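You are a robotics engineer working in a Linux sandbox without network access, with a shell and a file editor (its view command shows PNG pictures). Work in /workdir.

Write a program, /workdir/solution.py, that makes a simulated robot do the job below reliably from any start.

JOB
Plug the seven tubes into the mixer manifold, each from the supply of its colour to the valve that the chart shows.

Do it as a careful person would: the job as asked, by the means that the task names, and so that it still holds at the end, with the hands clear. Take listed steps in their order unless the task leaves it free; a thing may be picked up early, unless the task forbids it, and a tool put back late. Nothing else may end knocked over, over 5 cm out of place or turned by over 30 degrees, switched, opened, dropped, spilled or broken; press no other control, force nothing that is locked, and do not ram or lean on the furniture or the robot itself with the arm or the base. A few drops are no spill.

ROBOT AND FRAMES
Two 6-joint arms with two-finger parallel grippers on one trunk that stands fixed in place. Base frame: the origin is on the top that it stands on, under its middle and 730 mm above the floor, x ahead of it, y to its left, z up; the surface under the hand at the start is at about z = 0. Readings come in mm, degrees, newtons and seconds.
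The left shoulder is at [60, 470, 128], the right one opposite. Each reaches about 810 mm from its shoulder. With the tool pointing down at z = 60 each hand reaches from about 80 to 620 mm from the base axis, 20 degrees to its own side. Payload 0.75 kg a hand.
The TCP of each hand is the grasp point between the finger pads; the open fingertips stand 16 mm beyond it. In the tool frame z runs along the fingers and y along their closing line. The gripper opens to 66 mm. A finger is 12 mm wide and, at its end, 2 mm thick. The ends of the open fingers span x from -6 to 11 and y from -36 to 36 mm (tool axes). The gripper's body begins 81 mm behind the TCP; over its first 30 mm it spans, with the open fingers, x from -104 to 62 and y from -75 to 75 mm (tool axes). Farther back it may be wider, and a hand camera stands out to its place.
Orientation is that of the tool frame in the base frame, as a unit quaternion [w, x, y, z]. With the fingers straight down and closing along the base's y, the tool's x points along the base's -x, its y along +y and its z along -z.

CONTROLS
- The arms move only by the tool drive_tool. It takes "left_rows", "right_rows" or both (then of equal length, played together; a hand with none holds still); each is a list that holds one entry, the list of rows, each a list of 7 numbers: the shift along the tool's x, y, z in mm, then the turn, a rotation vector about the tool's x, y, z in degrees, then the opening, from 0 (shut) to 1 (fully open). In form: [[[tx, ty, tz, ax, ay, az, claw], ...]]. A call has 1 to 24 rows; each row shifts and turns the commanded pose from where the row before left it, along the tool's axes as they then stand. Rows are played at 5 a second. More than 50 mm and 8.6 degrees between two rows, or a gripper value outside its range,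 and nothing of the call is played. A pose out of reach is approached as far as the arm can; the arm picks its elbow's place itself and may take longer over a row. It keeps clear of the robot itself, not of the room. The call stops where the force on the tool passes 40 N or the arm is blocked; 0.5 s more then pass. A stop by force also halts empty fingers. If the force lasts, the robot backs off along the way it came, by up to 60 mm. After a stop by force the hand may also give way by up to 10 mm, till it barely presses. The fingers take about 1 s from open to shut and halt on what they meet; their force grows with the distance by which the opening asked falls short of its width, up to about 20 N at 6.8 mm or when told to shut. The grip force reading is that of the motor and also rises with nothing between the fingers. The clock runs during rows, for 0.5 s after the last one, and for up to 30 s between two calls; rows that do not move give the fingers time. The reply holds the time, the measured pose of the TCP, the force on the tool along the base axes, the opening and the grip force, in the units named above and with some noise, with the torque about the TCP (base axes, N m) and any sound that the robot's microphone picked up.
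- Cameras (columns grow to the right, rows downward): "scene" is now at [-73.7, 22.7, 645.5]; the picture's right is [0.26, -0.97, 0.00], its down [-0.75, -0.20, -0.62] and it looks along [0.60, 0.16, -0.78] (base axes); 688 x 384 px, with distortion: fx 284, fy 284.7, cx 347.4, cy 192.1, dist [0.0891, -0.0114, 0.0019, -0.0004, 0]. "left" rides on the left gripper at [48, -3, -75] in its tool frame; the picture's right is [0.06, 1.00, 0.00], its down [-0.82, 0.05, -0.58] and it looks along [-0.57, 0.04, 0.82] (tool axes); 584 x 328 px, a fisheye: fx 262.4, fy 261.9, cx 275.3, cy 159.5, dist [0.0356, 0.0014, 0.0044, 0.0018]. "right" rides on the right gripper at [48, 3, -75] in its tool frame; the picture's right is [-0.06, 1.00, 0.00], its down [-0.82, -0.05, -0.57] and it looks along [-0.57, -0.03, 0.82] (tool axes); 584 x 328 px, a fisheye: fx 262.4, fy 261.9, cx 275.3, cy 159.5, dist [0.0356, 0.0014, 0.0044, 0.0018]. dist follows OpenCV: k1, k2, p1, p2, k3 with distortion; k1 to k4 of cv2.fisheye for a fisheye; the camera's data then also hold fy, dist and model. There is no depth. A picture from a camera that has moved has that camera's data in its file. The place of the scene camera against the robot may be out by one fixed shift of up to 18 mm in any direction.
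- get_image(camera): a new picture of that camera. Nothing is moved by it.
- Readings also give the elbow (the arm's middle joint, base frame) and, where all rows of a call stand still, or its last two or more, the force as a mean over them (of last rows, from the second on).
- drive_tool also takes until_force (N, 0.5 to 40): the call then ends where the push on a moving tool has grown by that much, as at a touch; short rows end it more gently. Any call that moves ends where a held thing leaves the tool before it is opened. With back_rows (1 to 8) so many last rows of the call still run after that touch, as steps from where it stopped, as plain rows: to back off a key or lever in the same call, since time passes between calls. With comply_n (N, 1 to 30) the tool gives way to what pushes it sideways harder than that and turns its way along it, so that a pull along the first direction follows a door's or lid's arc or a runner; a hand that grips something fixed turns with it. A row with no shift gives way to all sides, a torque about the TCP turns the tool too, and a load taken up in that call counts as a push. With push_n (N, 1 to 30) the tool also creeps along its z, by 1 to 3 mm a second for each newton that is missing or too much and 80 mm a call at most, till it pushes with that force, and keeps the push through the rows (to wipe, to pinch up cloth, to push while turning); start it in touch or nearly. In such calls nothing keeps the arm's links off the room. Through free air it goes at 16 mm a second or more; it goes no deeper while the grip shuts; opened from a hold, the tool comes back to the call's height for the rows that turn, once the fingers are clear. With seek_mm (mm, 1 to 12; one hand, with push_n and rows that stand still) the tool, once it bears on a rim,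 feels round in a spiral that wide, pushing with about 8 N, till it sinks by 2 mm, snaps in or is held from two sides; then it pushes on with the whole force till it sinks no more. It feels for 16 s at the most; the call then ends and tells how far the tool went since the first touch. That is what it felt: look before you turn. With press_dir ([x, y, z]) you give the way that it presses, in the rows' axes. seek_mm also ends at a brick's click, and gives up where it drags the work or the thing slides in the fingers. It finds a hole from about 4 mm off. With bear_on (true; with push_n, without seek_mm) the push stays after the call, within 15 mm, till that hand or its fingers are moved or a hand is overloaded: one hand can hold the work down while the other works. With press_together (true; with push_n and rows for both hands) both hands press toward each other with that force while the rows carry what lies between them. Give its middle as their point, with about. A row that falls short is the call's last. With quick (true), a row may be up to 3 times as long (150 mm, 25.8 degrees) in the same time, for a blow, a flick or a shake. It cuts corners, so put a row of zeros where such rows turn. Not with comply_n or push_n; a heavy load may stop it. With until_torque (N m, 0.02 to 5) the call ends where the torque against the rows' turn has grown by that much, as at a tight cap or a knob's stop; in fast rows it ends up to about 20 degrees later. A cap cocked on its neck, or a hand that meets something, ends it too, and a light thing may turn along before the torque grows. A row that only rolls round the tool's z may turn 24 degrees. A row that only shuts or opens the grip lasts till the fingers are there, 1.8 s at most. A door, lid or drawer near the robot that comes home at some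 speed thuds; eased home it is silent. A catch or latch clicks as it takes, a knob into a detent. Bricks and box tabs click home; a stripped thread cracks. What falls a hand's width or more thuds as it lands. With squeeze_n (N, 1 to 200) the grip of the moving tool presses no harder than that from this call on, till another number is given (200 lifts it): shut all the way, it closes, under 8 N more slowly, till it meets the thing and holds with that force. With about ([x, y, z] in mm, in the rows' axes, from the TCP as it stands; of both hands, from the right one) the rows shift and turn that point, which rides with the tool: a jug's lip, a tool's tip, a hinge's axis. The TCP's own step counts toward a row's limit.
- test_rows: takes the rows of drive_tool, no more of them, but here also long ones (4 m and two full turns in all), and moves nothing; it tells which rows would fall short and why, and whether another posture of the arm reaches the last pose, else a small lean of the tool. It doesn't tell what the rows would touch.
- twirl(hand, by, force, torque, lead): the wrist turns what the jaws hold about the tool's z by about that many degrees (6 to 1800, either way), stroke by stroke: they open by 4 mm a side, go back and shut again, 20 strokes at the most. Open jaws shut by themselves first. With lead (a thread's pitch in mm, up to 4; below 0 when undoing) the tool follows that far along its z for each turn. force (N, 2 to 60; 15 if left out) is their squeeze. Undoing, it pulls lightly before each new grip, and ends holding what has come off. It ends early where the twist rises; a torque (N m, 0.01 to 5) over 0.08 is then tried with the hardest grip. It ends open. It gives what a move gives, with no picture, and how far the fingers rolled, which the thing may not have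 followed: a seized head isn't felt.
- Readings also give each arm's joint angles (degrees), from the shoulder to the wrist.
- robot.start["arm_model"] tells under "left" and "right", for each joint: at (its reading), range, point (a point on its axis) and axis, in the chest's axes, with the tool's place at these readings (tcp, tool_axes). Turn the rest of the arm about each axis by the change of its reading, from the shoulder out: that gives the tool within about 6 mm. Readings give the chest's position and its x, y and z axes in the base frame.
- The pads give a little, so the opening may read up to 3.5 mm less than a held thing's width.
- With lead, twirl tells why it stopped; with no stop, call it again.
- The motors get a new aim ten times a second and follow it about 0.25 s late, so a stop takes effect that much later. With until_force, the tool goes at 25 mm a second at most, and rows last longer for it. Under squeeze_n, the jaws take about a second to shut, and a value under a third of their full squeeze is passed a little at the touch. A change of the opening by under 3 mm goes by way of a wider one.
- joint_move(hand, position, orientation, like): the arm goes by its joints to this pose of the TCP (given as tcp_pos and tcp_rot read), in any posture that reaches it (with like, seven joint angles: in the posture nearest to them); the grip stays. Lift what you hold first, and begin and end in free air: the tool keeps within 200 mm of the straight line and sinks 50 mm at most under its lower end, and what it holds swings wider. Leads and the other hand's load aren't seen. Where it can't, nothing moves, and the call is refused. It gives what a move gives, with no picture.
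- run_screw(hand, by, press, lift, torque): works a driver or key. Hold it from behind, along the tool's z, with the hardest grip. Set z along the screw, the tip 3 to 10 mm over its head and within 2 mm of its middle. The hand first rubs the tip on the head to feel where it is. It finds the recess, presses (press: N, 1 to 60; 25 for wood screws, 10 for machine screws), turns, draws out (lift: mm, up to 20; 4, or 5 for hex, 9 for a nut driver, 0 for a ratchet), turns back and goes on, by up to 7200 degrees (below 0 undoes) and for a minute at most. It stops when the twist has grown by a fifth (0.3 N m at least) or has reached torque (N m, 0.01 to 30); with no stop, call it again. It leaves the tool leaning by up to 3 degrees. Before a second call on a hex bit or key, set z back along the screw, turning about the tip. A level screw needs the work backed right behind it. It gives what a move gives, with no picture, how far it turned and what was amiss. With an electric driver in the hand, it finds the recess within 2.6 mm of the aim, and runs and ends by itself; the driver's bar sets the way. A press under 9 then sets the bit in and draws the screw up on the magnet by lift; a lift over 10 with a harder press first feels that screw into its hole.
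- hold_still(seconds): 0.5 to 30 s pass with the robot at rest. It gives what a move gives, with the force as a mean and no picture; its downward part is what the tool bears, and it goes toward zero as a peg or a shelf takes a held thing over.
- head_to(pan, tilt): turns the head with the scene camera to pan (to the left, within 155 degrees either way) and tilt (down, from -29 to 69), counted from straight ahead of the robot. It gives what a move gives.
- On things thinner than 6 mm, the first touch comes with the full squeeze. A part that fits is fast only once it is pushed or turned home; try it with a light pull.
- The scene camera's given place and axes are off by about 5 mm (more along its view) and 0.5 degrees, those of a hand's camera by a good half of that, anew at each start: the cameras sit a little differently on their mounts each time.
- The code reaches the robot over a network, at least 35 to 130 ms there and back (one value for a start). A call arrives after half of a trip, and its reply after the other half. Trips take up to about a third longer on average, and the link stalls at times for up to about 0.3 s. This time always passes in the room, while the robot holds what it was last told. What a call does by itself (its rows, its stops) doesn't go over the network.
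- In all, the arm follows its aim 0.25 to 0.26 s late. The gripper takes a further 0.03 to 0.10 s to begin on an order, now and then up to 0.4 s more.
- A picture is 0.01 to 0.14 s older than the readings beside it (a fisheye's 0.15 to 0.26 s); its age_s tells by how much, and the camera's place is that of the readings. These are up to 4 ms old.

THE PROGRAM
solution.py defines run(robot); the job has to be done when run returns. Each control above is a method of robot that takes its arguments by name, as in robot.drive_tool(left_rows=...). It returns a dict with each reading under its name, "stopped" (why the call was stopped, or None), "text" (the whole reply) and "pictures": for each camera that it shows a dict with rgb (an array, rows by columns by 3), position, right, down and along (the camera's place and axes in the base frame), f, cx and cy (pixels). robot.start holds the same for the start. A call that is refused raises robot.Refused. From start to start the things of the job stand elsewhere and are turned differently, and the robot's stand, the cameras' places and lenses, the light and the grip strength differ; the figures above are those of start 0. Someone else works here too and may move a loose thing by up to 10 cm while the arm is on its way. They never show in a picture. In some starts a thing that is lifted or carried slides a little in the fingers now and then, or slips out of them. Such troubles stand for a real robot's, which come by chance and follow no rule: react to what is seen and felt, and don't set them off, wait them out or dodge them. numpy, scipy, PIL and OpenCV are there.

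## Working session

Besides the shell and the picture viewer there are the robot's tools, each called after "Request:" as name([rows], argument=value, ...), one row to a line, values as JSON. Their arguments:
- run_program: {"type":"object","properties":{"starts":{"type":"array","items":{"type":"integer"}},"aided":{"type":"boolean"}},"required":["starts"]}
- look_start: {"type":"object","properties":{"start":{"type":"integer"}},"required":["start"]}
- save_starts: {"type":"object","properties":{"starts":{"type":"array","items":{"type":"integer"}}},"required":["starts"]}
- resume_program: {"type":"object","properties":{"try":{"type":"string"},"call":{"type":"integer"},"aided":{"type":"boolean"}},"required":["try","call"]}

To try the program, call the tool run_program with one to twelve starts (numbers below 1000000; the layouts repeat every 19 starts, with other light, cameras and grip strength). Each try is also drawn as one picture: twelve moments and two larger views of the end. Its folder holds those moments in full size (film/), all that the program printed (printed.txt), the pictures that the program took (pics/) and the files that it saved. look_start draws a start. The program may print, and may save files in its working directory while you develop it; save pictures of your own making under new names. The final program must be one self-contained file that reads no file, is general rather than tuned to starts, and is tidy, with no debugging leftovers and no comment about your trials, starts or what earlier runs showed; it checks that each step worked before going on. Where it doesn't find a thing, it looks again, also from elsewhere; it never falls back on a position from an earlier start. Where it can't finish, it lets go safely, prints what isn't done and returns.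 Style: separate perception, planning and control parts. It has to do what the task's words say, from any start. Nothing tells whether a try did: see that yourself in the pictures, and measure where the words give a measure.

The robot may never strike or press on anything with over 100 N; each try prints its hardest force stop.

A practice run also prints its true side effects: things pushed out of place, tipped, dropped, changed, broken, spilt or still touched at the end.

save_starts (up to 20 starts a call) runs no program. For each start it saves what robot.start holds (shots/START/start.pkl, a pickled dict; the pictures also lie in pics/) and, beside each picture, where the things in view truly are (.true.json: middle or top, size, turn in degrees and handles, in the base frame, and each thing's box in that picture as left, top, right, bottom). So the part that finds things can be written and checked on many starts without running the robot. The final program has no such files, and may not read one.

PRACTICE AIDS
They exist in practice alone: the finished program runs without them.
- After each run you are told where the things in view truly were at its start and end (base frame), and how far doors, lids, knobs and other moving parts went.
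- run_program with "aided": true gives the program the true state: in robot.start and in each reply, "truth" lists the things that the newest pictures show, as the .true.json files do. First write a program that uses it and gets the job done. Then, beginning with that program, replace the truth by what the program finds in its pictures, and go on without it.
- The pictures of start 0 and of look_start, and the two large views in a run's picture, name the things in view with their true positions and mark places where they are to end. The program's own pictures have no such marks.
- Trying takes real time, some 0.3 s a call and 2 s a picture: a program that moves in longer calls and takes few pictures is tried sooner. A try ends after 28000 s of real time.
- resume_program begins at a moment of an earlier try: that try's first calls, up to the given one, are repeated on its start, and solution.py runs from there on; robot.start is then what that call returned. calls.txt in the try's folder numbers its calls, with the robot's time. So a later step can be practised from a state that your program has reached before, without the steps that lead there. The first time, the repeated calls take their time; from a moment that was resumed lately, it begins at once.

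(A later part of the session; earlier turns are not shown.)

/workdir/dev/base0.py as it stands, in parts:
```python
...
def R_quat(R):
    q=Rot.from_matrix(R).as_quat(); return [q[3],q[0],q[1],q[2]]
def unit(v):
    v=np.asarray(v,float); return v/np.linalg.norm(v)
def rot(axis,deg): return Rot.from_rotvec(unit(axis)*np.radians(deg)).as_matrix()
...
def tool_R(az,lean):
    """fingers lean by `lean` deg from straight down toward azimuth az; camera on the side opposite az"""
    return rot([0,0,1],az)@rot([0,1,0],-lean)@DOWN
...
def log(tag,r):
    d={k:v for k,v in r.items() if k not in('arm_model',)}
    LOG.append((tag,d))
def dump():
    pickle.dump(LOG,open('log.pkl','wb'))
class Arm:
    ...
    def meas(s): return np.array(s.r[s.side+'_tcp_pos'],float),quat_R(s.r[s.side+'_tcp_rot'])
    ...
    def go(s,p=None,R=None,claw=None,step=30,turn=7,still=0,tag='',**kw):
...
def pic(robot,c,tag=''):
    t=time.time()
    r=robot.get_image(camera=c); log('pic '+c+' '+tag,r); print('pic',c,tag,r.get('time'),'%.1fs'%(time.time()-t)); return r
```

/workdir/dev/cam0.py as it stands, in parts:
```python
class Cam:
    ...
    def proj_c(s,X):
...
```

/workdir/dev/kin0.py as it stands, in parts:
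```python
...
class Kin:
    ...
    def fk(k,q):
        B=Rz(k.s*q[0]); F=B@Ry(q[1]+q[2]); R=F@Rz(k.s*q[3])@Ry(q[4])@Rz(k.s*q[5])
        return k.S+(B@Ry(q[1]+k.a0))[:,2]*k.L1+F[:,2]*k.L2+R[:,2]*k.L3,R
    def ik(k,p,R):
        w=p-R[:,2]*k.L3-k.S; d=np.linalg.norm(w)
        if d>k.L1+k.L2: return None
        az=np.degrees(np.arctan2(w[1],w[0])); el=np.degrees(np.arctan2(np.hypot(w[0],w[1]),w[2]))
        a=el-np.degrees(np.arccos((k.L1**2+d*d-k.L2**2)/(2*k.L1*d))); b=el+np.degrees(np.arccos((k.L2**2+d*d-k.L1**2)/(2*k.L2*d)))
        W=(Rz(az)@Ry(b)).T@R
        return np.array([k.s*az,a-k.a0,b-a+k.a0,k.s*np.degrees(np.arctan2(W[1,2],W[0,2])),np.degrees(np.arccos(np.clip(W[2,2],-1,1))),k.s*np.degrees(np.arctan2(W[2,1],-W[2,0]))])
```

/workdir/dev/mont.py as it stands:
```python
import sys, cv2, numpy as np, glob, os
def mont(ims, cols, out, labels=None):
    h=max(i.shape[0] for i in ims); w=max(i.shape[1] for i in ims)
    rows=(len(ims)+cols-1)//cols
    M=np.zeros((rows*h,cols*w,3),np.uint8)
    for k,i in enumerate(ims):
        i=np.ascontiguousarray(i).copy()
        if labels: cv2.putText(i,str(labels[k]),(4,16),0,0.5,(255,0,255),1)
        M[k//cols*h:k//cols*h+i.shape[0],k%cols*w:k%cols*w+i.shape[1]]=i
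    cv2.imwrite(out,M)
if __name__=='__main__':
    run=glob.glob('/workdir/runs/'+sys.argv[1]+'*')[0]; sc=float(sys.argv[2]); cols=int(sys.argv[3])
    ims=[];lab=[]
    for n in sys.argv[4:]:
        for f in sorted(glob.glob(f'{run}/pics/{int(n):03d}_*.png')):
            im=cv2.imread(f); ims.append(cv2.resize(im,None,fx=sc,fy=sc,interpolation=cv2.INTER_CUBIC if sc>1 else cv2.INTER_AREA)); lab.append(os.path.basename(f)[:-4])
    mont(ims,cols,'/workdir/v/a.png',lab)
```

```bash
cd /workdir && python3 -c "
import pickle,numpy as np,glob
np.set_printoptions(precision=2,suppress=True,linewidth=200,floatmode='fixed',sign=' ')
D=pickle.load(open(sorted(glob.glob('runs/*/d.pkl'))[-1],'rb'))
print(D[0])
for tag,qc,qm,q,F in D[1:55]:
    if tag=='big': q0=qc; print(q0, q-qm)
    print(tag[:4],qc-q0,qm-qc,F)
"
```

```text
('start', array([ 19.07, -10.25,  79.72,  -0.11, 111.29,  18.92]), array([ 19.07, -10.25,  79.72,  -0.11, 111.29,  18.92]), array([ 19.00, -10.30,  79.80,  -0.10, 111.30,  18.90]), [0.4, 0.3, 0.2])
[  24.82    4.70  120.02   57.30   49.70 -102.01] [-0.03  0.09 -0.12 -0.25  0.12  0.13]
big [ 0.00  0.00  0.00  0.00  0.00  0.00] [-0.20 -0.79  0.49 -0.35 -0.22 -0.02] [-1.3, 0.4, 0.1]
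stil [ 0.00  0.00  0.00  0.00  0.00  0.00] [-0.20 -0.53  0.42 -0.28 -0.09  0.09] [-1.8, 0.1, 0.7]
ramp [ 0.30  0.30 -0.30  0.30  0.30  0.30] [-0.04 -0.68  0.69 -0.53 -0.33  0.20] [-2.7, 2.5, 1.2]
ramp [ 0.60  0.60 -0.60  0.60  0.60  0.60] [-0.08 -0.46  0.56 -0.51 -0.33  0.11] [-2.3, 1.7, -0.4]
ramp [ 0.90  0.90 -0.90  0.90  0.90  0.90] [-0.28 -0.37  0.51 -0.41 -0.21 -0.23] [-2.9, 1.7, -0.2]
ramp [ 1.20  1.20 -1.20  1.20  1.20  1.20] [-0.21 -0.47  0.68 -0.35 -0.41 -0.31] [-2.6, 1.5, 0.2]
ramp [ 1.50  1.50 -1.50  1.50  1.50  1.50] [-0.09 -0.66  0.83 -0.33 -0.65 -0.12] [-2.8, 1.0, 0.4]
ramp [ 2.00  2.00 -2.00  2.00  2.00  2.00] [-0.25 -0.38  0.44 -0.66 -0.12 -0.28] [-3.7, 1.5, 0.1]
ramp [ 2.00  2.00 -2.00  2.00  2.00  2.00] [-0.22 -0.36  0.41 -0.53 -0.07 -0.22] [-2.9, 1.2, -0.2]
ramp [ 1.50  1.50 -1.50  1.50  1.50  1.50] [ 0.03  0.15 -0.02 -0.45  0.35  0.26] [-0.8, 0.9, -0.1]
ramp [ 1.00  1.00 -1.00  1.00  1.00  1.00] [-0.01  0.67 -0.54 -0.44  0.39  0.20] [2.3, -0.3, -1.7]
ramp [ 0.50  0.50 -0.50  0.50  0.50  0.50] [-0.02  1.12 -0.50 -0.10  0.43  0.01] [3.7, -1.5, -1.0]
ramp [ 0.00  0.00  0.00  0.00 -0.00 -0.00] [-0.05  1.05 -0.37  0.04  0.22 -0.07] [4.0, -1.7, -1.7]
ramp [-0.50 -0.50  0.50 -0.50 -0.50 -0.50] [ 0.04  1.05 -0.42 -0.06  0.30 -0.05] [3.8, -1.3, -1.9]
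ramp [-1.00 -1.00  1.00 -1.00 -1.00 -1.00] [ 0.12  0.94 -0.45 -0.26  0.23  0.35] [4.3, -0.8, -1.5]
ramp [-2.00 -2.00  2.00 -2.00 -2.00 -2.00] [-0.03  0.84 -0.19  0.11  0.24 -0.30] [3.1, -1.8, -0.8]
ramp [ 0.00  0.00  0.00  0.00 -0.00 -0.00] [-0.08 -0.51  0.37 -1.13 -0.06  0.40] [-3.7, 1.5, -0.2]
rand [ 0.13 -0.13  0.64  0.10 -0.54  0.36] [-0.18 -0.31 -0.24 -0.31  0.19 -0.40] [0.7, -0.9, 2.1]
rand [ 1.30  0.95 -0.70 -1.27 -0.62  0.04] [-0.03 -0.49  0.64 -0.26  0.01 -0.07] [-1.8, 3.0, 0.0]
rand [-2.33 -0.22 -1.25 -0.73 -0.54 -0.32] [-0.14  0.76  0.42 -0.51  0.22  0.02] [0.7, -0.1, -1.7]
rand [ 0.41  1.04 -0.13  1.37 -0.67  0.35] [-0.05 -0.54 -0.14 -0.55 -0.19 -0.05] [0.9, -0.1, 2.1]
rand [ 0.90  0.09 -0.74 -0.92 -0.46  0.22] [-0.32  0.50  0.46  0.03 -0.10 -0.13] [-0.4, 0.0, -1.4]
rand [-1.01 -0.21 -0.16  0.54  0.21  0.36] [-0.08  0.74 -0.06 -0.02 -0.24 -0.45] [3.0, -0.7, -1.6]
rand [-0.65 -0.13  0.78  1.49 -1.26  1.51] [ 0.10  0.65 -0.20 -0.48 -0.14 -0.10] [3.3, -1.1, -0.6]
rand [ 1.35  0.78  0.26 -0.31  1.46  1.96] [ 0.14 -0.26  0.24 -0.34 -0.52  0.33] [-1.1, 0.2, 0.5]
hold [ 1.35  0.78  0.26 -0.31  1.46  1.96] [ 0.15 -0.27  0.26 -0.34 -0.53  0.33] [-1.7, 0.6, -0.4]
[62.82 16.19 97.34 -0.00 66.47 62.82] [-0.02  0.00  0.01  0.04 -0.00 -0.13]
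big [ 0.00  0.00  0.00  0.00  0.00  0.00] [-0.10 -0.19  0.75 -0.84 -0.57  0.01] [-2.2, 3.3, -0.1]
stil [ 0.00  0.00  0.00  0.00  0.00  0.00] [-0.09 -0.16  0.71 -0.84 -0.55  0.02] [-2.4, 3.8, -0.9]
ramp [ 0.30  0.30 -0.30  0.30  0.30  0.30] [-0.32 -0.17  0.48 -0.58 -0.10 -0.09] [-1.8, 3.1, -0.1]
ramp [ 0.60  0.60 -0.60  0.60  0.60  0.60] [-0.06 -0.02  0.29 -0.88  0.15  0.05] [-0.5, 3.3, -0.2]
ramp [ 0.90  0.90 -0.90  0.90  0.90  0.90] [-0.15 -0.12  0.63 -0.56 -0.23  0.06] [-2.1, 4.3, -0.2]
ramp [ 1.20  1.20 -1.20  1.20  1.20  1.20] [-0.04  0.02  0.42 -0.90 -0.11  0.18] [-1.6, 3.5, -0.9]
ramp [ 1.50  1.50 -1.50  1.50  1.50  1.50] [-0.25 -0.29  0.82 -0.64 -0.51 -0.02] [-1.2, 3.1, 0.4]
ramp [ 2.00  2.00 -2.00  2.00  2.00  2.00] [-0.28 -0.11  0.79 -0.62 -0.56 -0.14] [-1.5, 3.8, -0.4]
ramp [ 2.00  2.00 -2.00  2.00  2.00  2.00] [-0.27 -0.08  0.74 -0.61 -0.53 -0.13] [-1.6, 3.0, -1.0]
ramp [ 1.50  1.50 -1.50  1.50  1.50  1.50] [ 0.04  0.45  0.22 -0.29  0.01  0.25] [-0.6, 2.3, -0.1]
ramp [ 1.00  1.00 -1.00  1.00  1.00  1.00] [ 0.06  0.94 -0.28 -0.43  0.13  0.06] [1.0, -1.9, -0.5]
ramp [ 0.50  0.50 -0.50  0.50  0.50  0.50] [ 0.12  1.43 -0.25 -0.44  0.02  0.44] [2.8, -4.5, -0.9]
ramp [ 0.00 -0.00  0.00  0.00 -0.00  0.00] [ 0.08  1.50 -0.46 -0.46  0.29  0.04] [3.4, -4.2, -0.8]
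ramp [-0.50 -0.50  0.50 -0.50 -0.50 -0.50] [ 0.21  1.63 -0.65 -0.53  0.59  0.39] [1.6, -5.1, -0.9]
ramp [-1.00 -1.00  1.00 -1.00 -1.00 -1.00] [ 0.26  1.57 -0.45 -0.48  0.46  0.30] [1.3, -5.3, -0.4]
ramp [-2.00 -2.00  2.00 -2.00 -2.00 -2.00] [-0.01  1.63 -0.75 -0.18  0.67 -0.02] [1.8, -3.9, -1.1]
ramp [ 0.00 -0.00  0.00  0.00 -0.00  0.00] [-0.13 -0.31  0.82 -0.84 -0.52 -0.02] [-2.7, 3.3, -0.9]
rand [ 1.80  1.32  0.36 -1.21 -0.00  0.66] [-0.30 -0.10  0.25 -0.24  0.08 -0.27] [-0.6, 2.6, 0.1]
rand [-1.29  0.40  0.43  0.70 -1.18 -0.66] [ 0.02  0.90  0.05 -0.67  0.58  0.53] [0.9, 0.4, -1.8]
rand [-0.44 -1.17  1.74 -0.50  0.33 -0.26] [-0.02  1.35 -0.48 -0.60 -0.09  0.25] [2.2, -4.1, -0.6]
rand [ 1.58  1.32  0.63 -2.20  0.05  0.68] [ 0.00 -0.23  0.62 -0.42  0.14 -0.07] [-1.7, 3.4, -0.7]
rand [ 1.00 -0.62  1.82 -1.32 -0.66  0.94] [ 0.01  1.48 -0.50 -0.53  0.59 -0.07] [2.2, -4.8, -1.4]
rand [ 0.05  2.00  0.19 -0.63 -0.38 -1.09] [-0.02 -0.21  0.54 -0.71  0.20  0.54] [-2.9, 3.4, 0.1]
rand [-1.28  0.63  0.58  1.29 -0.75  1.69] [-0.08  1.05  0.27 -0.53  0.39 -0.28] [0.8, -0.6, -1.4]
rand [-0.29  1.57 -0.43 -0.74  0.25  1.03] [-0.22  0.11  0.59 -0.34 -0.15  0.39] [-0.6, 3.1, -0.5]
hold [-0.29  1.57 -0.43 -0.74  0.25  1.03] [-0.29  0.19  0.24 -0.45  0.07  0.25] [-1.0, 1.9, 0.0]
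[ 61.75  19.20  98.72 -53.08  51.19  92.60] [ 0.02 -0.04 -0.04  0.00 -0.02 -0.04]
big [ 0.00  0.00  0.00  0.00  0.00  0.00] [ 0.13  0.14 -0.58  0.07  0.64 -0.46] [-0.5, 0.5, 1.5]
stil [ 0.00  0.00  0.00  0.00  0.00  0.00] [ 0.13  0.13 -0.47 -0.14  0.37 -0.18] [-0.1, -1.6, 1.7]
```

```bash
cd /workdir/dev && cat > ex0.py <<'EOF'
np.set_printoptions(precision=2,suppress=True,linewidth=200)
Z=np.array([0,0,1.])
def grip_R(a,u,th):
    a=unit(a); u=unit(u-np.dot(u,a)*a); c,s=np.cos(np.radians(abs(th))),np.sin(np.radians(abs(th)))
    z=c*a-s*u; x=(s*a+c*u)*(1 if th>=0 else -1); return np.c_[x,np.cross(z,x),z]
def hdir(az): return np.array([np.cos(np.radians(az)),np.sin(np.radians(az)),0])
class Servo(Arm):
    def __init__(s,robot,side):
        super().__init__(robot,side); s.K=Kin(robot.start,side)
        s.mid=np.array([0,-.5,-.1,0,0,0.]); s.half=np.array([.12,.8,.5,.25,.3,.15])
    def settle(s,p,R,tol=0.8,n=5,tag='settle'):
        qs=s.K.ik(np.array(p,float),R)
        for i in range(n):
            mp,mR=s.meas(); q=s.K.ik(mp,mR); e=qs-q
            if np.linalg.norm(mp-p)<tol and abs(e).max()<0.8: break
            d=np.where(abs(e)>0.08,np.sign(e),0)
            qc=qs+s.mid+s.half*d
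            s.go(*s.K.fk(qc),tag=tag)
            q2=s.K.ik(*s.meas()); mv=d!=0
            s.mid[mv]+=0.6*(qs-q2)[mv]
            print('   ->',s.meas()[0]-p,s.mid)
def tru(r,name): 
    return [(t['centre'],t.get('yaw'),t.get('tilt'),t.get('foot_top_z')) for t in r['truth'] if name in t['name']]
def say(r): print('TEXT',[l for l in r['text'].split('\n') if not l.startswith(('right','left_','chest','head','time','left j'))])
def resync(L):
    L.p,L.R=L.meas()
EOF
cat > e3.py <<'EOF'
def run(robot):
    L=Servo(robot,'left')
    try:
        a=np.array([-1,0.02,0]); R=grip_R(a,Z,52); c=np.array([227+3,1,7.5])
        low=np.array([-6,0,16.])
        p=c-a*3-[0,0,6.5]-R@low
        L.go([280,100,200],tool_R(-90,0),claw=0.45)
        L.go(p+[0,0,60],R); pic(robot,'left')
        L.go(p+[0,0,10],R); L.settle(p,R); pic(robot,'left'); pic(robot,'scene')
        L.go(claw=0,still=1); pic(robot,'left'); print(tru(L.r,'green'))
        mp,mR=L.meas(); g=mR.T@(np.array([227,mp[1],7.5])+a*22-mp); print('tip',g)
        L.go(p+[0,0,120],R)
        L.go([250,150,150],grip_R(hdir(-90),Z,52))
        R=grip_R(-Z,hdir(135),52)
        L.go([350,170,150],R); pic(robot,'left'); pic(robot,'scene'); print(tru(L.r,'green'))
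        S=np.array([440.5,180,29])
        L.go(S+[0,0,25]-R@g,R); pic(robot,'left')
        L.settle(S+[0,0,8]-R@g,R); pic(robot,'left'); pic(robot,'scene'); print(tru(L.r,'green'))
        L.go(L.p-[0,0,16],step=2,until_force=3); say(L.r); pic(robot,'left'); print(tru(L.r,'green'))
        L.go(still=3,push_n=15,seek_mm=6,press_dir=list(map(float,R.T@-Z))); say(L.r); pic(robot,'left'); print(tru(L.r,'green'))
        pic(robot,'scene')
    finally:
        dump()
    print(' '*3000)
EOF
cat base0.py kin0.py cam0.py ex0.py e3.py > ../solution.py; python3 -c "
exec(open('../solution.py').read())
K=Kin(pickle.load(open('../shots/0/start.pkl','rb')),'left')
for p,R in [([280,100,200],tool_R(-90,0)),([230,0,60],grip_R([-1,0,0],Z,52)),([250,150,150],grip_R(hdir(-90),Z,52)),([440,170,70],grip_R(-Z,hdir(135),52))]: print(K.ik(np.array(p),R))
"
```

```text
[ 59.26  14.02  76.91  -0.    89.07 -30.74]
[58.06 47.64 55.6  31.83 97.85 56.5 ]
[ 46.04 -10.92 125.85  39.    42.77 112.04]
[  35.08   11.94  124.17  134.33   10.94 -141.  ]
```

```bash
cd /workdir/dev && cat >> ex0.py <<'EOF'
def jgo(L,p,R,claw=None,step=25,turn=7,tag='jgo'):
    """straight line for the TCP, joint-space blend for the wrist"""
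    K=L.K; claw=L.claw if claw is None else claw
    q0=K.ik(L.p,L.R); q1=K.ik(np.array(p,float),R); n=1
    while True:
        P=[K.fk(q0+(q1-q0)*i/n) for i in range(n+1)]
        P=[(L.p+(p-L.p)*i/n,P[i][1]) for i in range(n+1)]
        if all(np.linalg.norm(b[0]-a[0])<step and np.degrees(Rot.from_matrix(a[1].T@b[1]).magnitude())<turn for a,b in zip(P,P[1:])): break
        n+=1
    rows=[[*map(float,a[1].T@(b[0]-a[0])),*map(float,np.degrees(Rot.from_matrix(a[1].T@b[1]).as_rotvec())),float(claw)] for a,b in zip(P,P[1:])]
    for i in range(0,n,24):
        L.r=L.robot.drive_tool(**{L.side+'_rows':[rows[i:i+24]]})
        assert not L.r['stopped'],L.r['text']
    L.p,L.R,L.claw=np.array(p,float),R,claw
    print(tag,L.meas()[0]-p,L.r[L.side+'_joint angles'],q1); say(L.r); log(tag,L.r)
EOF
python3 - <<'EOF'
s=open('e3.py').read()
s=s.replace("L.go([280,100,200],tool_R(-90,0),claw=0.45)","jgo(L,p+[0,0,170],R,claw=0.45)")
s=s.replace("""        L.go(p+[0,0,120],R)
        L.go([250,150,150],grip_R(hdir(-90),Z,52))
        R=grip_R(-Z,hdir(135),52)
        L.go([350,170,150],R);""","""        L.go(p+[0,50,230],R)
        R=grip_R(-Z,hdir(90),52)
        jgo(L,np.array([300,170,230]),R); L.go([400,170,130],R);""")
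open('e3.py','w').write(s)
EOF
cat base0.py kin0.py cam0.py ex0.py e3.py > ../solution.py
```

```text
(no output)
```

Request:
run_program(starts=[0], aided=true)

```text
start 0: the program ran to its end; ended at 44 s after 30 calls; force stops 0; side effects: mx tube lemonade a is still touched; picture: runs/005_start0/film.png
truly, at the start (base frame, mm): brown tube middle [448.0, 405.0, 5.0]; brown plug middle [327.0, 399.0, 7.0], turned 94.0 degrees; brown plug middle [570.0, 409.0, 7.0], turned 91.0 degrees; white tube middle [261.0, -110.0, 5.0]; white plug middle [140.0, -128.0, 7.0], turned 98.0 degrees; white plug middle [382.0, -93.0, 7.0], turned 98.0 degrees; yellow tube middle [481.0, 481.0, 5.0]; yellow plug middle [359.0, 475.0, 7.0], turned 93.0 degrees; yellow plug middle [603.0, 487.0, 7.0], turned 93.0 degrees; green tube middle [349.0, -2.0, 5.0]; green plug middle [227.0, 1.0, 7.0], turned 89.0 degrees; green plug middle [471.0, -5.0, 7.0], turned 89.0 degrees; orange tube middle [366.0, 370.0, 5.0]; orange plug middle [244.0, 368.0, 7.0], turned 91.0 degrees; orange plug middle [488.0, 373.0, 7.0], turned 91.0 degrees; blue tube middle [369.0, -52.0, 5.0]
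truly, at the end (base frame, mm): brown tube middle [448.0, 405.0, 5.0]; brown plug middle [327.0, 399.0, 7.0], turned 94.0 degrees; white tube middle [261.0, -110.0, 5.0]; white plug middle [140.0, -128.0, 7.0], turned 98.0 degrees; white plug middle [382.0, -93.0, 7.0], turned 98.0 degrees; yellow tube middle [481.0, 481.0, 5.0]; yellow plug middle [359.0, 475.0, 7.0], turned 93.0 degrees; green tube middle [472.0, 121.0, 101.0]; green plug middle [441.0, 182.0, 54.0], turned 3.0 degrees; green plug middle [518.0, 34.0, 48.0], turned 46.0 degrees; orange tube middle [366.0, 370.0, 5.0]; orange plug middle [244.0, 368.0, 7.0], turned 91.0 degrees; orange plug middle [488.0, 373.0, 7.0], turned 91.0 degrees; blue tube middle [369.0, -52.0, 5.0]; blue plug middle [248.0, -39.0, 7.0], turned 84.0 degrees; blue plug middle [491.0, -65.0, 7.0], turned 84.0 degrees
```

```bash
cd /workdir && cut -c1-330 runs/005_start0/printed.txt | sed 's/pics \[\]//; s/q \[.*\] stop/stop/' | grep -v '^pic'; ls runs/005_start0/pics/*.png | xargs -n1 basename | tr '\n' ' '
```

```text
jgo [ 1.58 -0.64 -2.  ] [57.6, 50.8, 0.0, 25.3, 36.1, 121.6, 71.5] [ 57.45  49.73  27.11  36.61 120.8   70.58]
TEXT []
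 t 5.4 cmd [238.1   0.8  77.3] err [ 1.   1.1 -0.4] [ 0.7 -0.4 -0.1] F [1.5, -2.8, 1.1] w 30.0 0.2 stop None  0.5s
 t 6.5 cmd [238.1   0.8  27.3] err [2.2 0.8 2.6] [ 0.3 -0.6  0.1] F [0.9, -0.9, 0.4] w 30.0 0.0 stop None  0.4s
settle t 7.3 cmd [236.8   1.4  13.3] err [4.1 0.7 0.9] [ 0.1 -0.7 -0.3] F [1.5, -0.5, 1.0] w 30.0 0.1 stop None  0.4s
   -> [ 2.78  1.26 -3.1 ] [ 0.   -0.76  0.12  0.3  -0.06  0.11]
settle t 8.1 cmd [236.6  -1.9  28.8] err [  3.2   4.9 -14.4] [1.7 0.2 0.1] F [5.0, -6.8, -1.8] w 30.0 0.0 stop None  0.4s
   -> [ 1.68  2.16 -2.9 ] [ 0.14 -0.78 -0.18  0.43  0.12 -0.03]
settle t 8.8 cmd [236.1  -3.8  28.3] err [  4.    5.4 -10. ] [ 1.4 -0.1  0.2] F [-1.2, 2.7, -0.8] w 30.0 0.1 stop None  0.3s
   -> [1.98 0.76 1.  ] [ 0.24 -0.78  0.07  0.55 -0.13  0.05]
settle t 9.6 cmd [234.3  -3.5  29.6] err [  3.6   4.7 -14.3] [ 1.7  0.1 -0. ] F [4.4, -7.1, -1.1] w 30.0 0.0 stop None  0.3s
   -> [-0.22  0.36 -2.  ] [ 0.21 -0.83 -0.06  0.62  0.01 -0.08]
settle t 10.3 cmd [236.7  -5.1  35.4] err [  1.    4.7 -14.9] [2.1 0.3 0.1] F [1.5, -2.6, -2.5] w 30.0 0.0 stop None  0.3s
   -> [-0.42 -1.24  3.2 ] [ 0.21 -0.84  0.33  0.56 -0.32 -0.21]
 t 11.6 cmd [236.7  -5.1  35.4] err [  1.1   4.6 -14.5] [2.  0.2 0.2] F [1.9, -3.2, -0.4] w 13.7 19.6 stop None  0.7s
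[([349.0, -3.0, 5.0], None, None, None), ([227.0, -4.0, 8.0], 91.0, 90, [0.0, 15.0]), ([471.0, -5.0, 7.0], 89.0, 90, [0.0, 15.0])]
tip [17.62 -0.24 30.74]
 t 13.8 cmd [238.1  50.8 247.3] err [  1.4  -2.8 -16.4] [ 1.8  0.5 -0.1] F [0.2, -1.4, -2.0] w 13.7 19.7 stop None  1.9s
jgo [ 0.6 -1.1 -4.4] [30.8, -12.1, 0.0, 118.3, 54.0, 56.9, -83.8] [ 30.72 -13.06 118.68  54.42  56.4  -83.74]
TEXT []
 t 20.2 cmd [400. 170. 130.] err [-2.   1.8 -2.5] [ 0.5  0.4 -0.3] F [-3.3, 1.6, -0.1] w 13.7 20.3 stop None  1.8s
[([468.0, 142.0, 175.0], None, None, None), ([400.0, 159.0, 121.0], 2.0, 2, [98.0, 143.0]), ([567.0, 123.0, 130.0], 147.0, 49, [109.0, 151.0])]
 t 21.4 cmd [440.7 193.4  86.8] err [-0.4  2.8 -2.3] [ 0.5  0.3 -0.1] F [-3.6, 1.4, 0.7] w 13.7 19.5 stop None  1.2s
settle t 22.3 cmd [437.8 191.8  67. ] err [2.9 2.4 3.6] [ 0.1 -0.6 -0.2] F [0.0, -0.2, 1.1] w 13.7 20.5 stop None  0.9s
   -> [-0.04  0.82  0.79] [ 0.25 -0.67  0.14  0.46 -0.16 -0.08]
settle t 23.0 cmd [441.1 190.7  71.1] err [ 0.6  3.  -0.6] [ 0.5 -0.   0. ] F [-3.0, 1.1, 1.0] w 13.7 20.4 stop None  0.8s
   -> [0.96 0.32 0.69] [ 0.25 -0.68  0.34  0.73 -0.25 -0.27]
settle t 23.8 cmd [438.7 191.9  72.3] err [ 1.7  1.6 -3.1] [ 0.4  0.5 -0.4] F [3.7, 0.2, -1.2] w 13.7 20.0 stop None  1.0s
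   -> [-0.34  0.12 -0.61] [ 0.25 -0.68  0.29  0.69 -0.25 -0.36]
[([494.0, 131.0, 113.0], None, None, None), ([443.0, 181.0, 62.0], 3.0, 2, [39.0, 84.0]), ([566.0, 61.0, 67.0], 77.0, 47, [44.0, 90.0])]
 t 26.4 cmd [438.7 191.9  56.3] err [2.  1.1 5.2] [0.1 0.1 0.2] F [-0.5, -0.3, 0.3] w 13.7 20.0 stop stopped in row 8 (left hand): the force on the tool changed by as much as was asked; the commanded pose now lies on the row's line, as far along as the tool got  3.1s
TEXT ["stopped in row 8 (left hand): the force on the tool changed by as much as was asked; the commanded pose now lies on the row's line, as far along as the tool got"]
[([491.0, 129.0, 102.0], None, None, None), ([444.0, 180.0, 54.0], 3.0, 1, [32.0, 76.0]), ([556.0, 59.0, 49.0], 75.0, 43, [26.0, 72.0])]
 t 44.0 cmd [438.7 191.9  56.3] err [-0.3  2.8 -1.6] [-0.8 -0.7 -2.4] F [2.6, -1.8, 9.0] w 14.0 20.2 stop None  19.0s
TEXT ['the left tool went since the first touch: [-2.4, 3.2, -7.2]']
[([471.0, 120.0, 101.0], None, None, None), ([441.0, 182.0, 54.0], 3.0, 2, [32.0, 76.0]), ([516.0, 33.0, 48.0], 44.0, 44, [25.0, 71.0])]
                                                                                                                                                                                                                                                                                                                                          
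000_left.png 000_right.png 000_scene.png 004_left.png 011_left.png 012_scene.png 014_left.png 019_left.png 020_scene.png 022_left.png 026_left.png 027_scene.png 029_left.png 032_left.png 033_scene.png 
```

```bash
cd /workdir && python3 dev/mont.py 005 1.3 2 4 11 19 26 29 32 27 33
```

```text
(no output)
```

View /workdir/v/a.png

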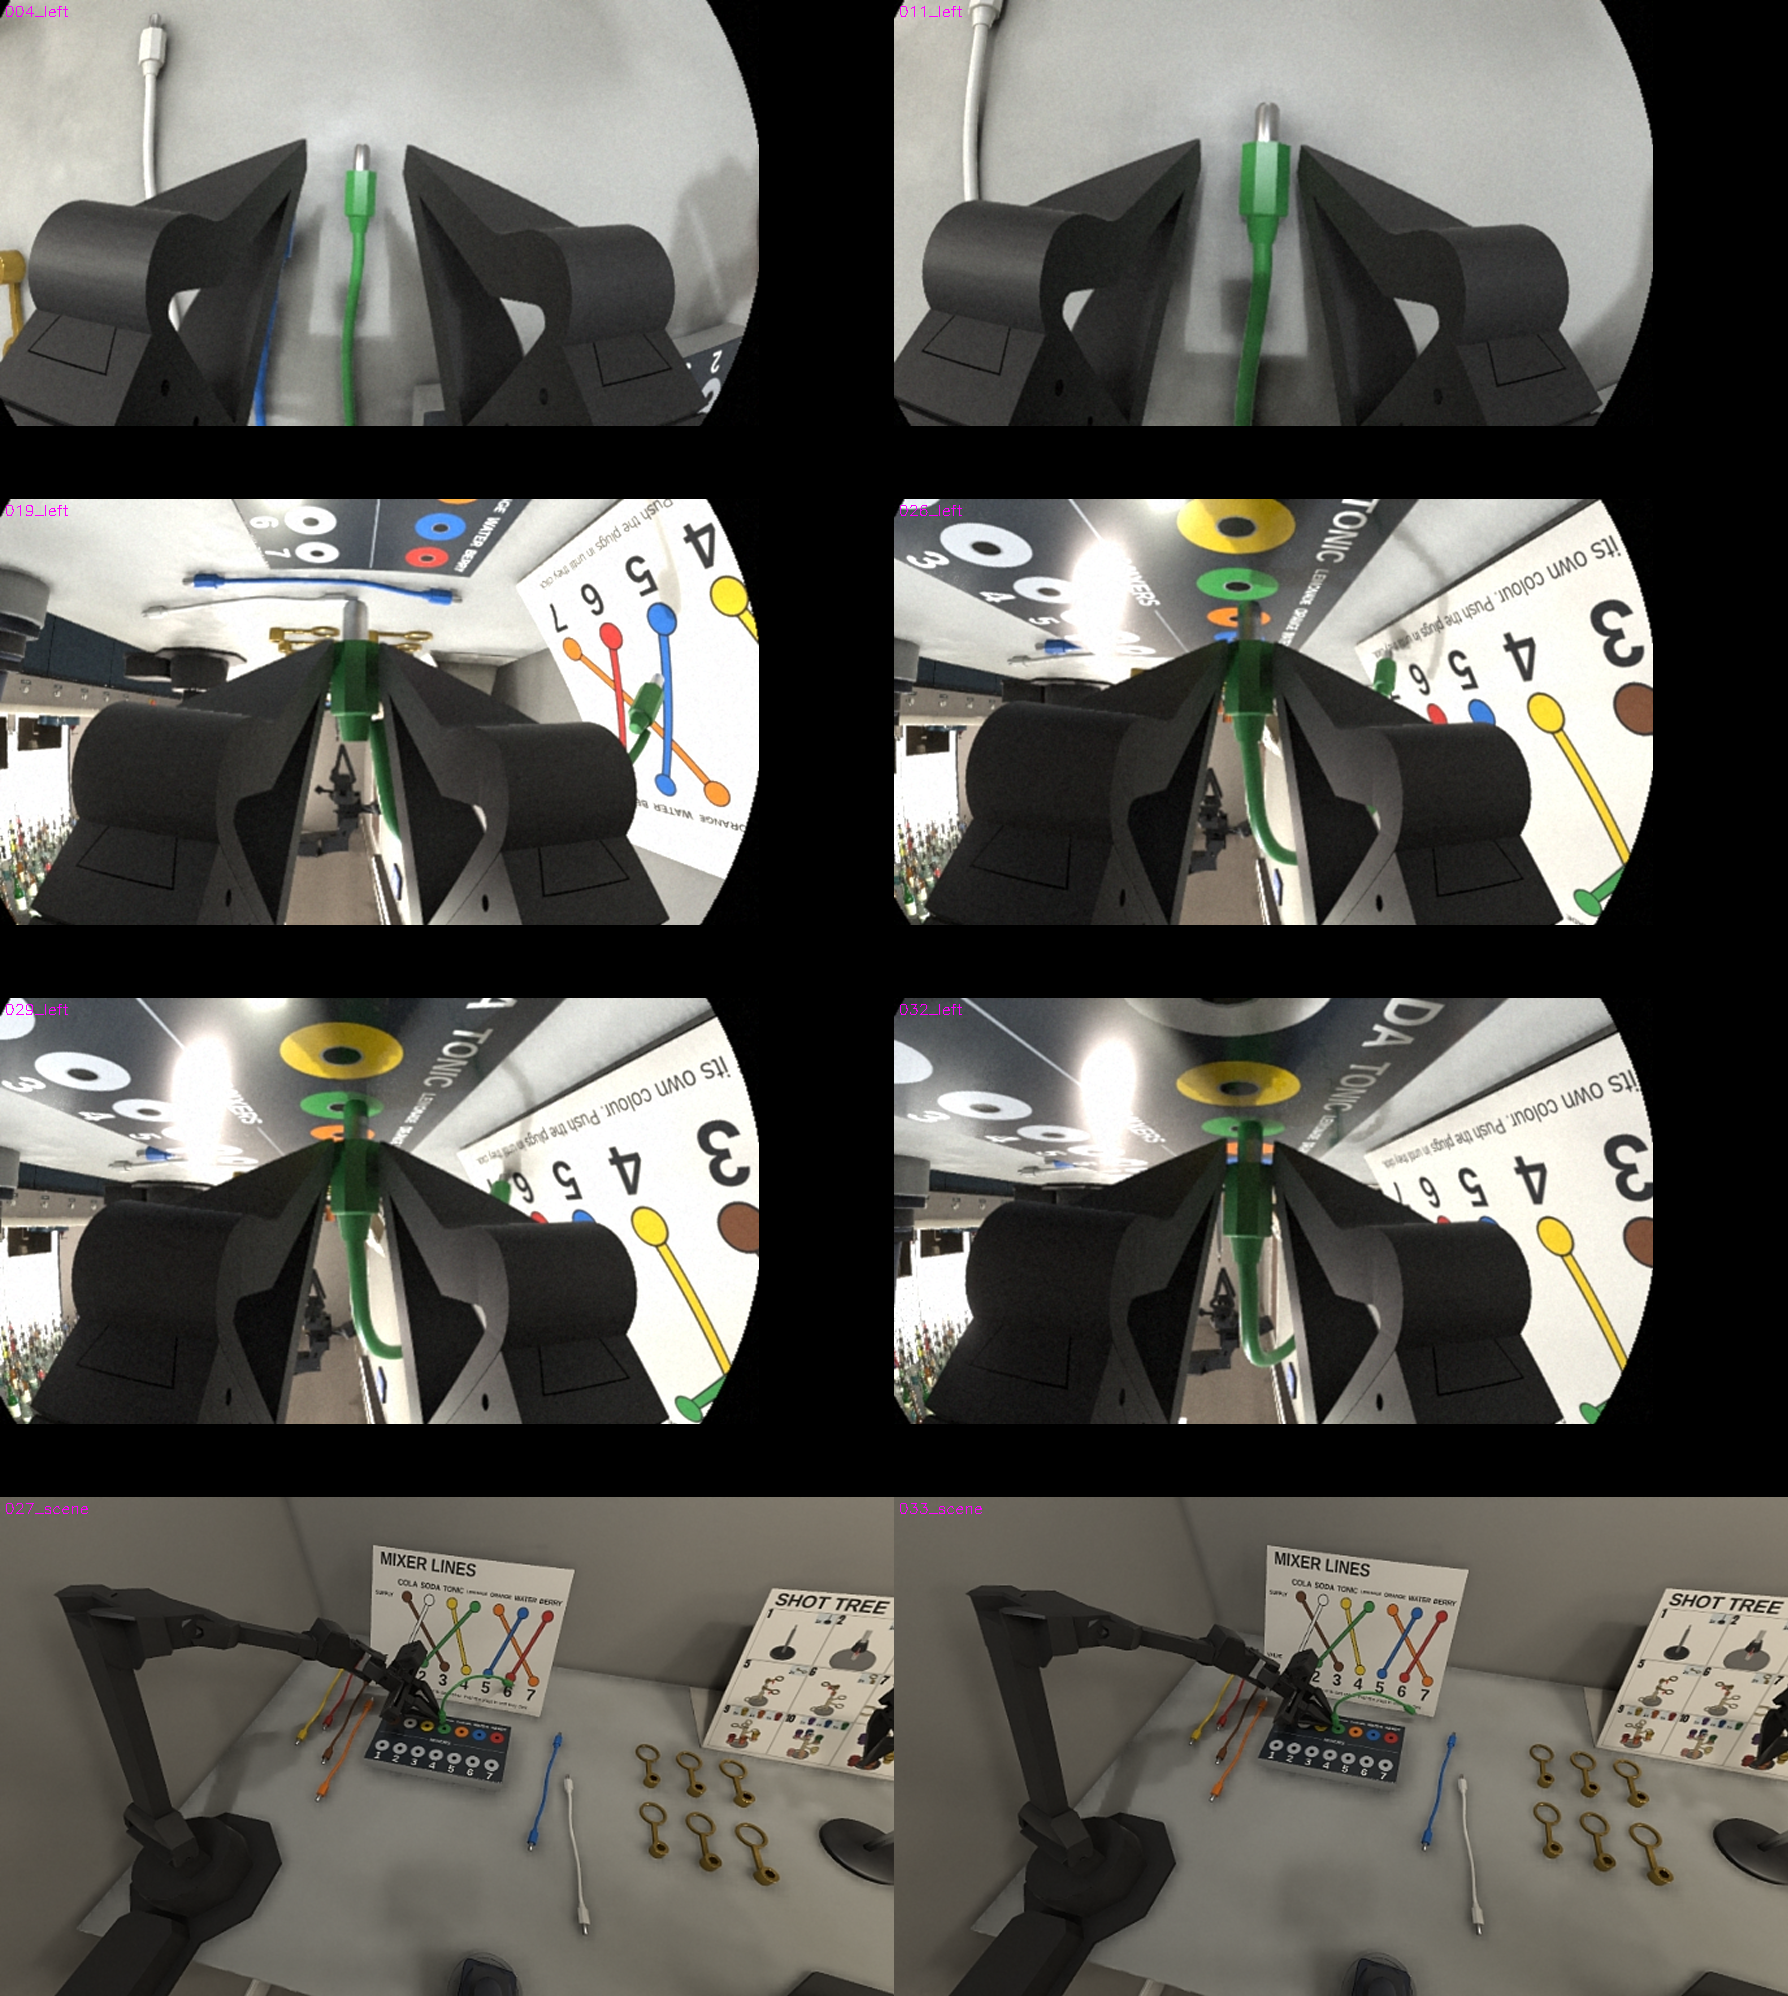

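```bash
cd /workdir/dev && cat > t2.py <<'EOF'
exec(open('base0.py').read()); exec(open('cam0.py').read())
from scipy.optimize import least_squares
from mont import mont
np.set_printoptions(precision=2,suppress=True,linewidth=200)
def load(run):
    L=pickle.load(open(f'/workdir/runs/{run}/log.pkl','rb'))
    return [Cam(list(r['pictures'].values())[0]) for t,r in L if t.startswith('pic')]
def samp(img,uv):
    sh=uv.shape[:-1]; m=uv.reshape(-1,1,2).astype(np.float32)
    return cv2.remap(img,m[...,0],m[...,1],cv2.INTER_LINEAR).reshape(sh+img.shape[2:])
ang=np.arange(24)*np.pi/12; E=np.c_[np.cos(ang),np.sin(ang),0*ang]
def pts(g,dr=0):
    C=np.array([[s*g[1]/2,(3-i)*g[0],0] for s in(1,-1) for i in range(7)])
    return np.concatenate([(C[:,None]+E*(g[2]+dr)).reshape(-1,3),(C[:,None]+E*(g[3]-dr)).reshape(-1,3)])
def fit(c,M,g=np.array([38,72,14.5,4.2]),free=False):
    R=c.R.T@rot([0,0,1],M[2]); t=c.R.T@(np.array([M[0],M[1],32])-c.p); x=np.r_[np.zeros(6),g[1:]]
    img=cv2.GaussianBlur(c.rgb.max(2).astype(np.float32),(0,0),0.6)
    f=lambda x,dr=0:c.proj_c(pts([g[0],*(x[6:] if free else g[1:])],dr)@(R@Rot.from_rotvec(np.radians(x[3:6])).as_matrix()).T+t+R@x[:3])
    for rg in [6,5,4,3,2,2,2]:
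        drs=np.linspace(-rg,rg,25); U=np.stack([f(x,d) for d in drs],1); I=samp(img,U)
        G=I[:,:-2]-I[:,2:]; k=G[:,1:-1].argmax(1)+1; i=np.arange(len(k))
        off=0.5*(G[i,k-1]-G[i,k+1])/(G[i,k-1]-2*G[i,k]+G[i,k+1]-1e-6); off=np.clip(off,-1,1)
        tgt=U[i,k+1]+off[:,None]*(U[i,k+2]-U[i,k])/2
        u0=f(x).reshape(-1,24,2); T=(np.roll(u0,1,1)-np.roll(u0,-1,1)).reshape(-1,2); N=np.c_[T[:,1],-T[:,0]]; N/=np.linalg.norm(N,axis=1)[:,None]
        ok=(I[:,:12].max(1)-I[:,12:].min(1)>45)&(I.min(1)>0)&(I.max(1)<250); ok[:336]&=I[:336].min(1)>48
        if rg>3: ok[336:]=False
        r=least_squares(lambda x:np.r_[((f(x)-tgt)*N).sum(1)[ok],x[:3]/30,x[3:6]/3],x,loss='cauchy',f_scale=rg/4); x=r.x
    Rn=R@Rot.from_rotvec(np.radians(x[3:6])).as_matrix(); tn=t+R@x[:3]
    print(x,ok.sum(),np.median(abs(r.fun)),'cam in board',-Rn.T@tn)
    im=cv2.resize(c.rgb[:,:,::-1],None,fx=3,fy=3,interpolation=cv2.INTER_CUBIC)
    for u,o in zip(f(x),ok): cv2.circle(im,tuple(int(v) for v in np.round((u+.5)*3-.5)),1,(255,0,255) if o else (255,255,0),-1)
    return Rn,tn,im
if __name__=='__main__':
    P=load('003_start0'); ims=[]
    for i in [0,1,2]: ims.append(fit(P[i],[404,180,1.7],free=True)[2])
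    P=load('005_start0')
    for i in [6,8,9]:
        Rn,tn,im=fit(P[i],[404,180,1.7]); ims.append(im); print('S4',P[i].R@(Rn@[36,0,0]+tn)+P[i].p)
    mont([ims[1][300:850,400:1250]]+[i[0:550,400:1250] for i in ims[3:]],2,'../v/a.png')
EOF
python3 t2.py
```

```text
[ 2.25  1.77 -4.16  1.43  0.35  0.32 72.3  14.19  4.18] 576 0.21424105412158928 cam in board [-147.42   19.11  275.58]
[ 1.45 -0.89 -4.27  1.5   0.34  0.18 72.06 14.18  4.37] 418 0.1995584340553631 cam in board [-94.89  16.19 189.15]
[-10.12  -7.61  20.08  -0.05   0.09   0.16  71.79  13.9    3.79] 368 0.1999630630175623 cam in board [-473.36 -134.59  592.56]
[-2.45 -7.23 -3.48  0.57  1.6  -1.13 72.   14.5   4.2 ] 153 0.26441882958341323 cam in board [ 35.33 112.16  64.4 ]
S4 [437.75 173.06  27.51]
[-8.7  -7.36 18.51 -0.02  0.14  0.04 72.   14.5   4.2 ] 370 0.2097650736411298 cam in board [-475.03 -135.55  593.77]
S4 [431.51 173.48  50.42]
[-5.1  -9.13 -0.23  0.4   1.23 -1.18 72.   14.5   4.2 ] 149 0.4608090976944396 cam in board [ 37.83 110.79  37.21]
S4 [435.16 171.05  30.99]
```

View /workdir/v/a.png

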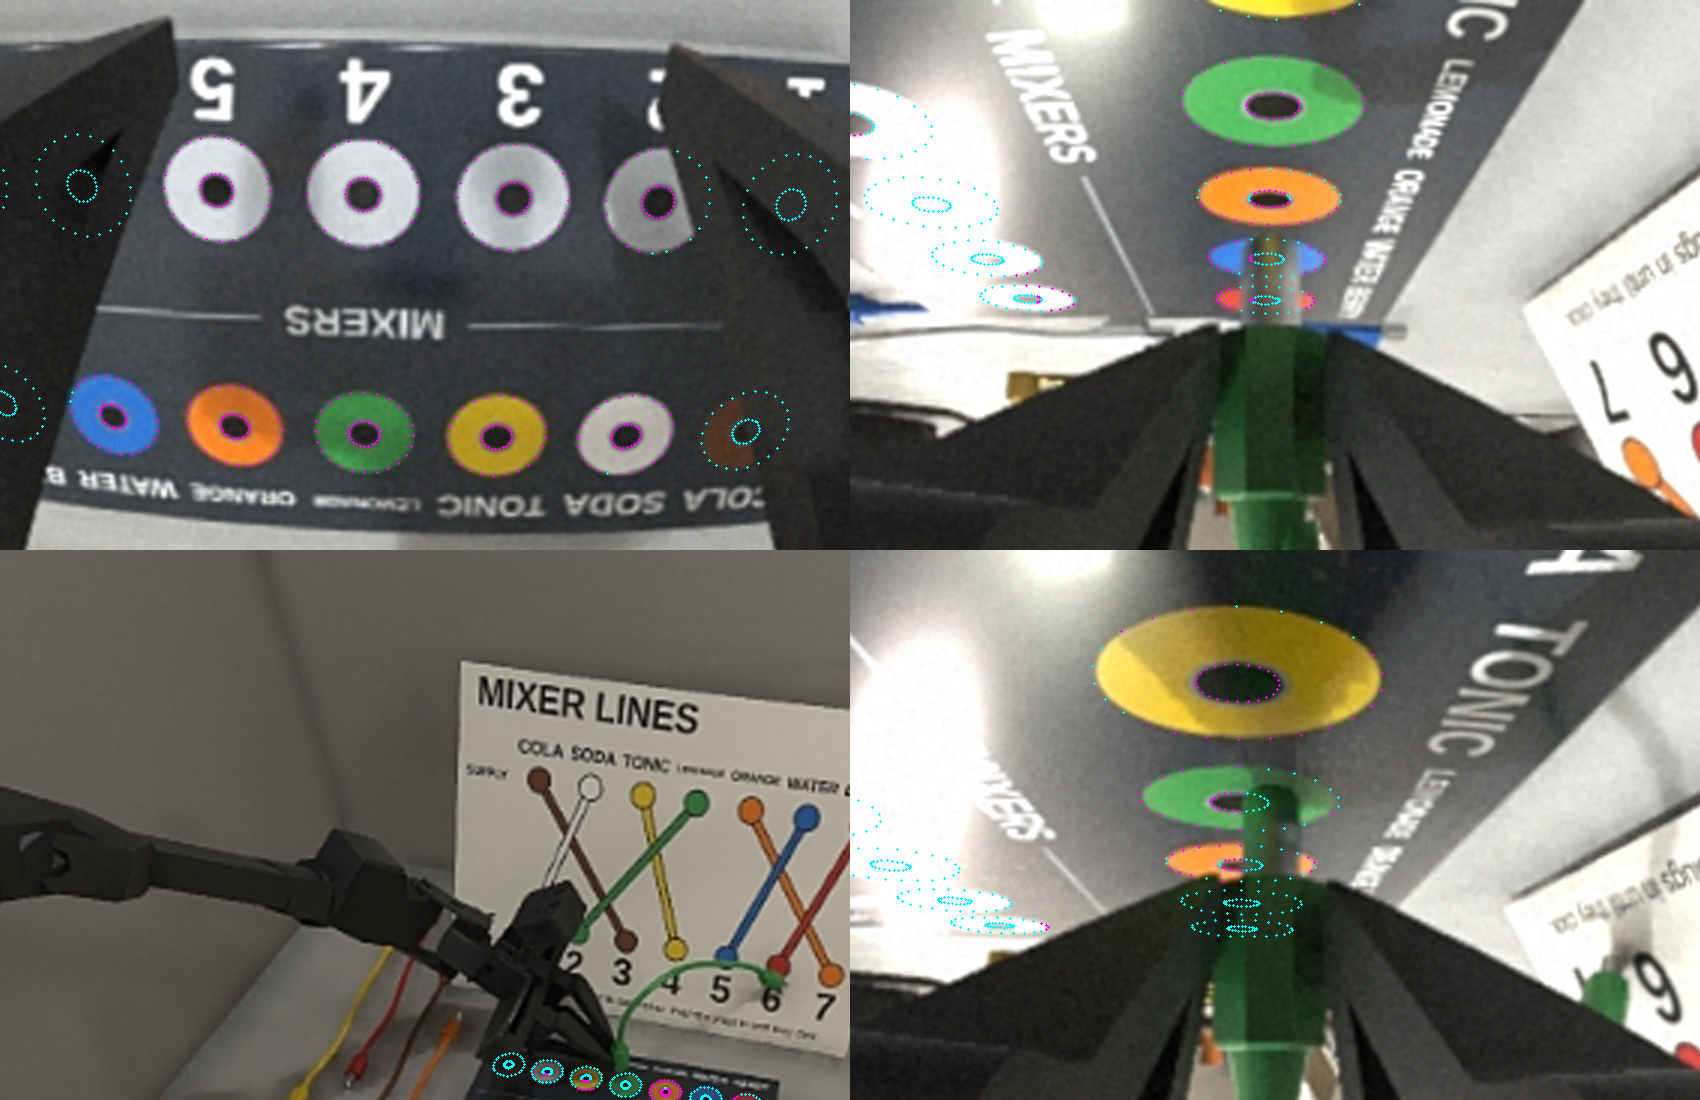

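```bash
cd /workdir/dev && cat ../runs/005_start0/calls.txt | tail -9; cat > e4.py <<'EOF'
def run(robot):
    print(robot.start.keys())
    L=Servo(robot,'left')
    try:
        R=grip_R(-Z,hdir(90),52)
        r=robot.test_rows(left_rows=[[[0,0,0,0,0,0,0]]]); print(r)
        L.claw=0
        mp,mR=L.meas()
        L.r=robot.joint_move(hand='left',position=list(map(float,mp)),orientation=list(map(float,R_quat(R)))); say(L.r); L.p,L.R=mp,R
        print(L.meas()[0]-mp,L.r['time'])
        L.mid=np.array([ 0.25,-0.68,0.29,0.69,-0.25,-0.36])
        L.settle(mp+[-3.3,-2,-3],R,tol=0.6); pic(robot,'left'); print(tru(L.r,'green'))
        p=mp+[-3.3,-2,-3]
        for k in range(1,9):
            qs=L.K.ik(p-Z*3*k,R); d=np.sign(qs-L.K.ik(p-Z*3*(k-1),R))*[0,1,1,1,1,1]
            L.go(*L.K.fk(qs+L.mid+L.half*d),still=2); say(L.r); print('   ->',L.meas()[0]-p,L.r['left_mean force'],tru(L.r,'green')[1:])
        pic(robot,'left')
        L.go(claw=0.4,still=2); print(tru(L.r,'green'))
        L.go(L.p-R[:,2]*60); print(tru(L.r,'green')); pic(robot,'scene')
        for k in range(25):
            r=robot.hold_still(seconds=0.7); print(r['time'],tru(r,'green')[1:])
        pic(robot,'left'); pic(robot,'scene')
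    finally:
        dump()
    print(' '*3000)
EOF
cat base0.py kin0.py cam0.py ex0.py e4.py > ../solution.py
```

```text
22 23.0 s drive_tool
23 23.8 s drive_tool
24 23.8 s get_image
25 23.9 s get_image
26 26.4 s drive_tool
27 26.4 s get_image
28 44.0 s drive_tool
29 44.1 s get_image
30 44.1 s get_image
```

Request:
resume_program(try="005_start0", call=23, aided=true)

```text
start 0: the program ran to its end; ended at 72 s after 47 calls; force stops 0; side effects: none; picture: runs/006_start0/film.png
truly, at the start (base frame, mm): brown tube middle [448.0, 405.0, 5.0]; brown plug middle [327.0, 399.0, 7.0], turned 94.0 degrees; brown plug middle [570.0, 409.0, 7.0], turned 91.0 degrees; white tube middle [261.0, -110.0, 5.0]; white plug middle [140.0, -128.0, 7.0], turned 98.0 degrees; white plug middle [382.0, -93.0, 7.0], turned 98.0 degrees; yellow tube middle [481.0, 481.0, 5.0]; yellow plug middle [359.0, 475.0, 7.0], turned 93.0 degrees; yellow plug middle [603.0, 487.0, 7.0], turned 93.0 degrees; green tube middle [349.0, -2.0, 5.0]; green plug middle [227.0, 1.0, 7.0], turned 89.0 degrees; green plug middle [471.0, -5.0, 7.0], turned 89.0 degrees; orange tube middle [366.0, 370.0, 5.0]; orange plug middle [244.0, 368.0, 7.0], turned 91.0 degrees; orange plug middle [488.0, 373.0, 7.0], turned 91.0 degrees; blue tube middle [369.0, -52.0, 5.0]
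truly, at the end (base frame, mm): brown tube middle [448.0, 405.0, 5.0]; brown plug middle [327.0, 399.0, 7.0], turned 94.0 degrees; white tube middle [261.0, -111.0, 5.0]; white plug middle [140.0, -128.0, 7.0], turned 98.0 degrees; white plug middle [382.0, -95.0, 7.0], turned 97.0 degrees; yellow tube middle [481.0, 481.0, 5.0]; yellow plug middle [359.0, 475.0, 7.0], turned 93.0 degrees; green tube middle [453.0, 36.0, 33.0]; green plug middle [446.0, 156.0, 40.0], turned 1.0 degrees; green plug middle [458.0, -84.0, 9.0], turned 15.0 degrees; orange tube middle [366.0, 370.0, 5.0]; orange plug middle [244.0, 368.0, 7.0], turned 91.0 degrees; blue tube middle [367.0, -77.0, 5.0]; blue plug middle [251.0, -38.0, 7.0], turned 74.0 degrees; blue plug middle [478.0, -128.0, 7.0], turned 62.0 degrees; red tube middle [534.0, 451.0, 5.0]
```

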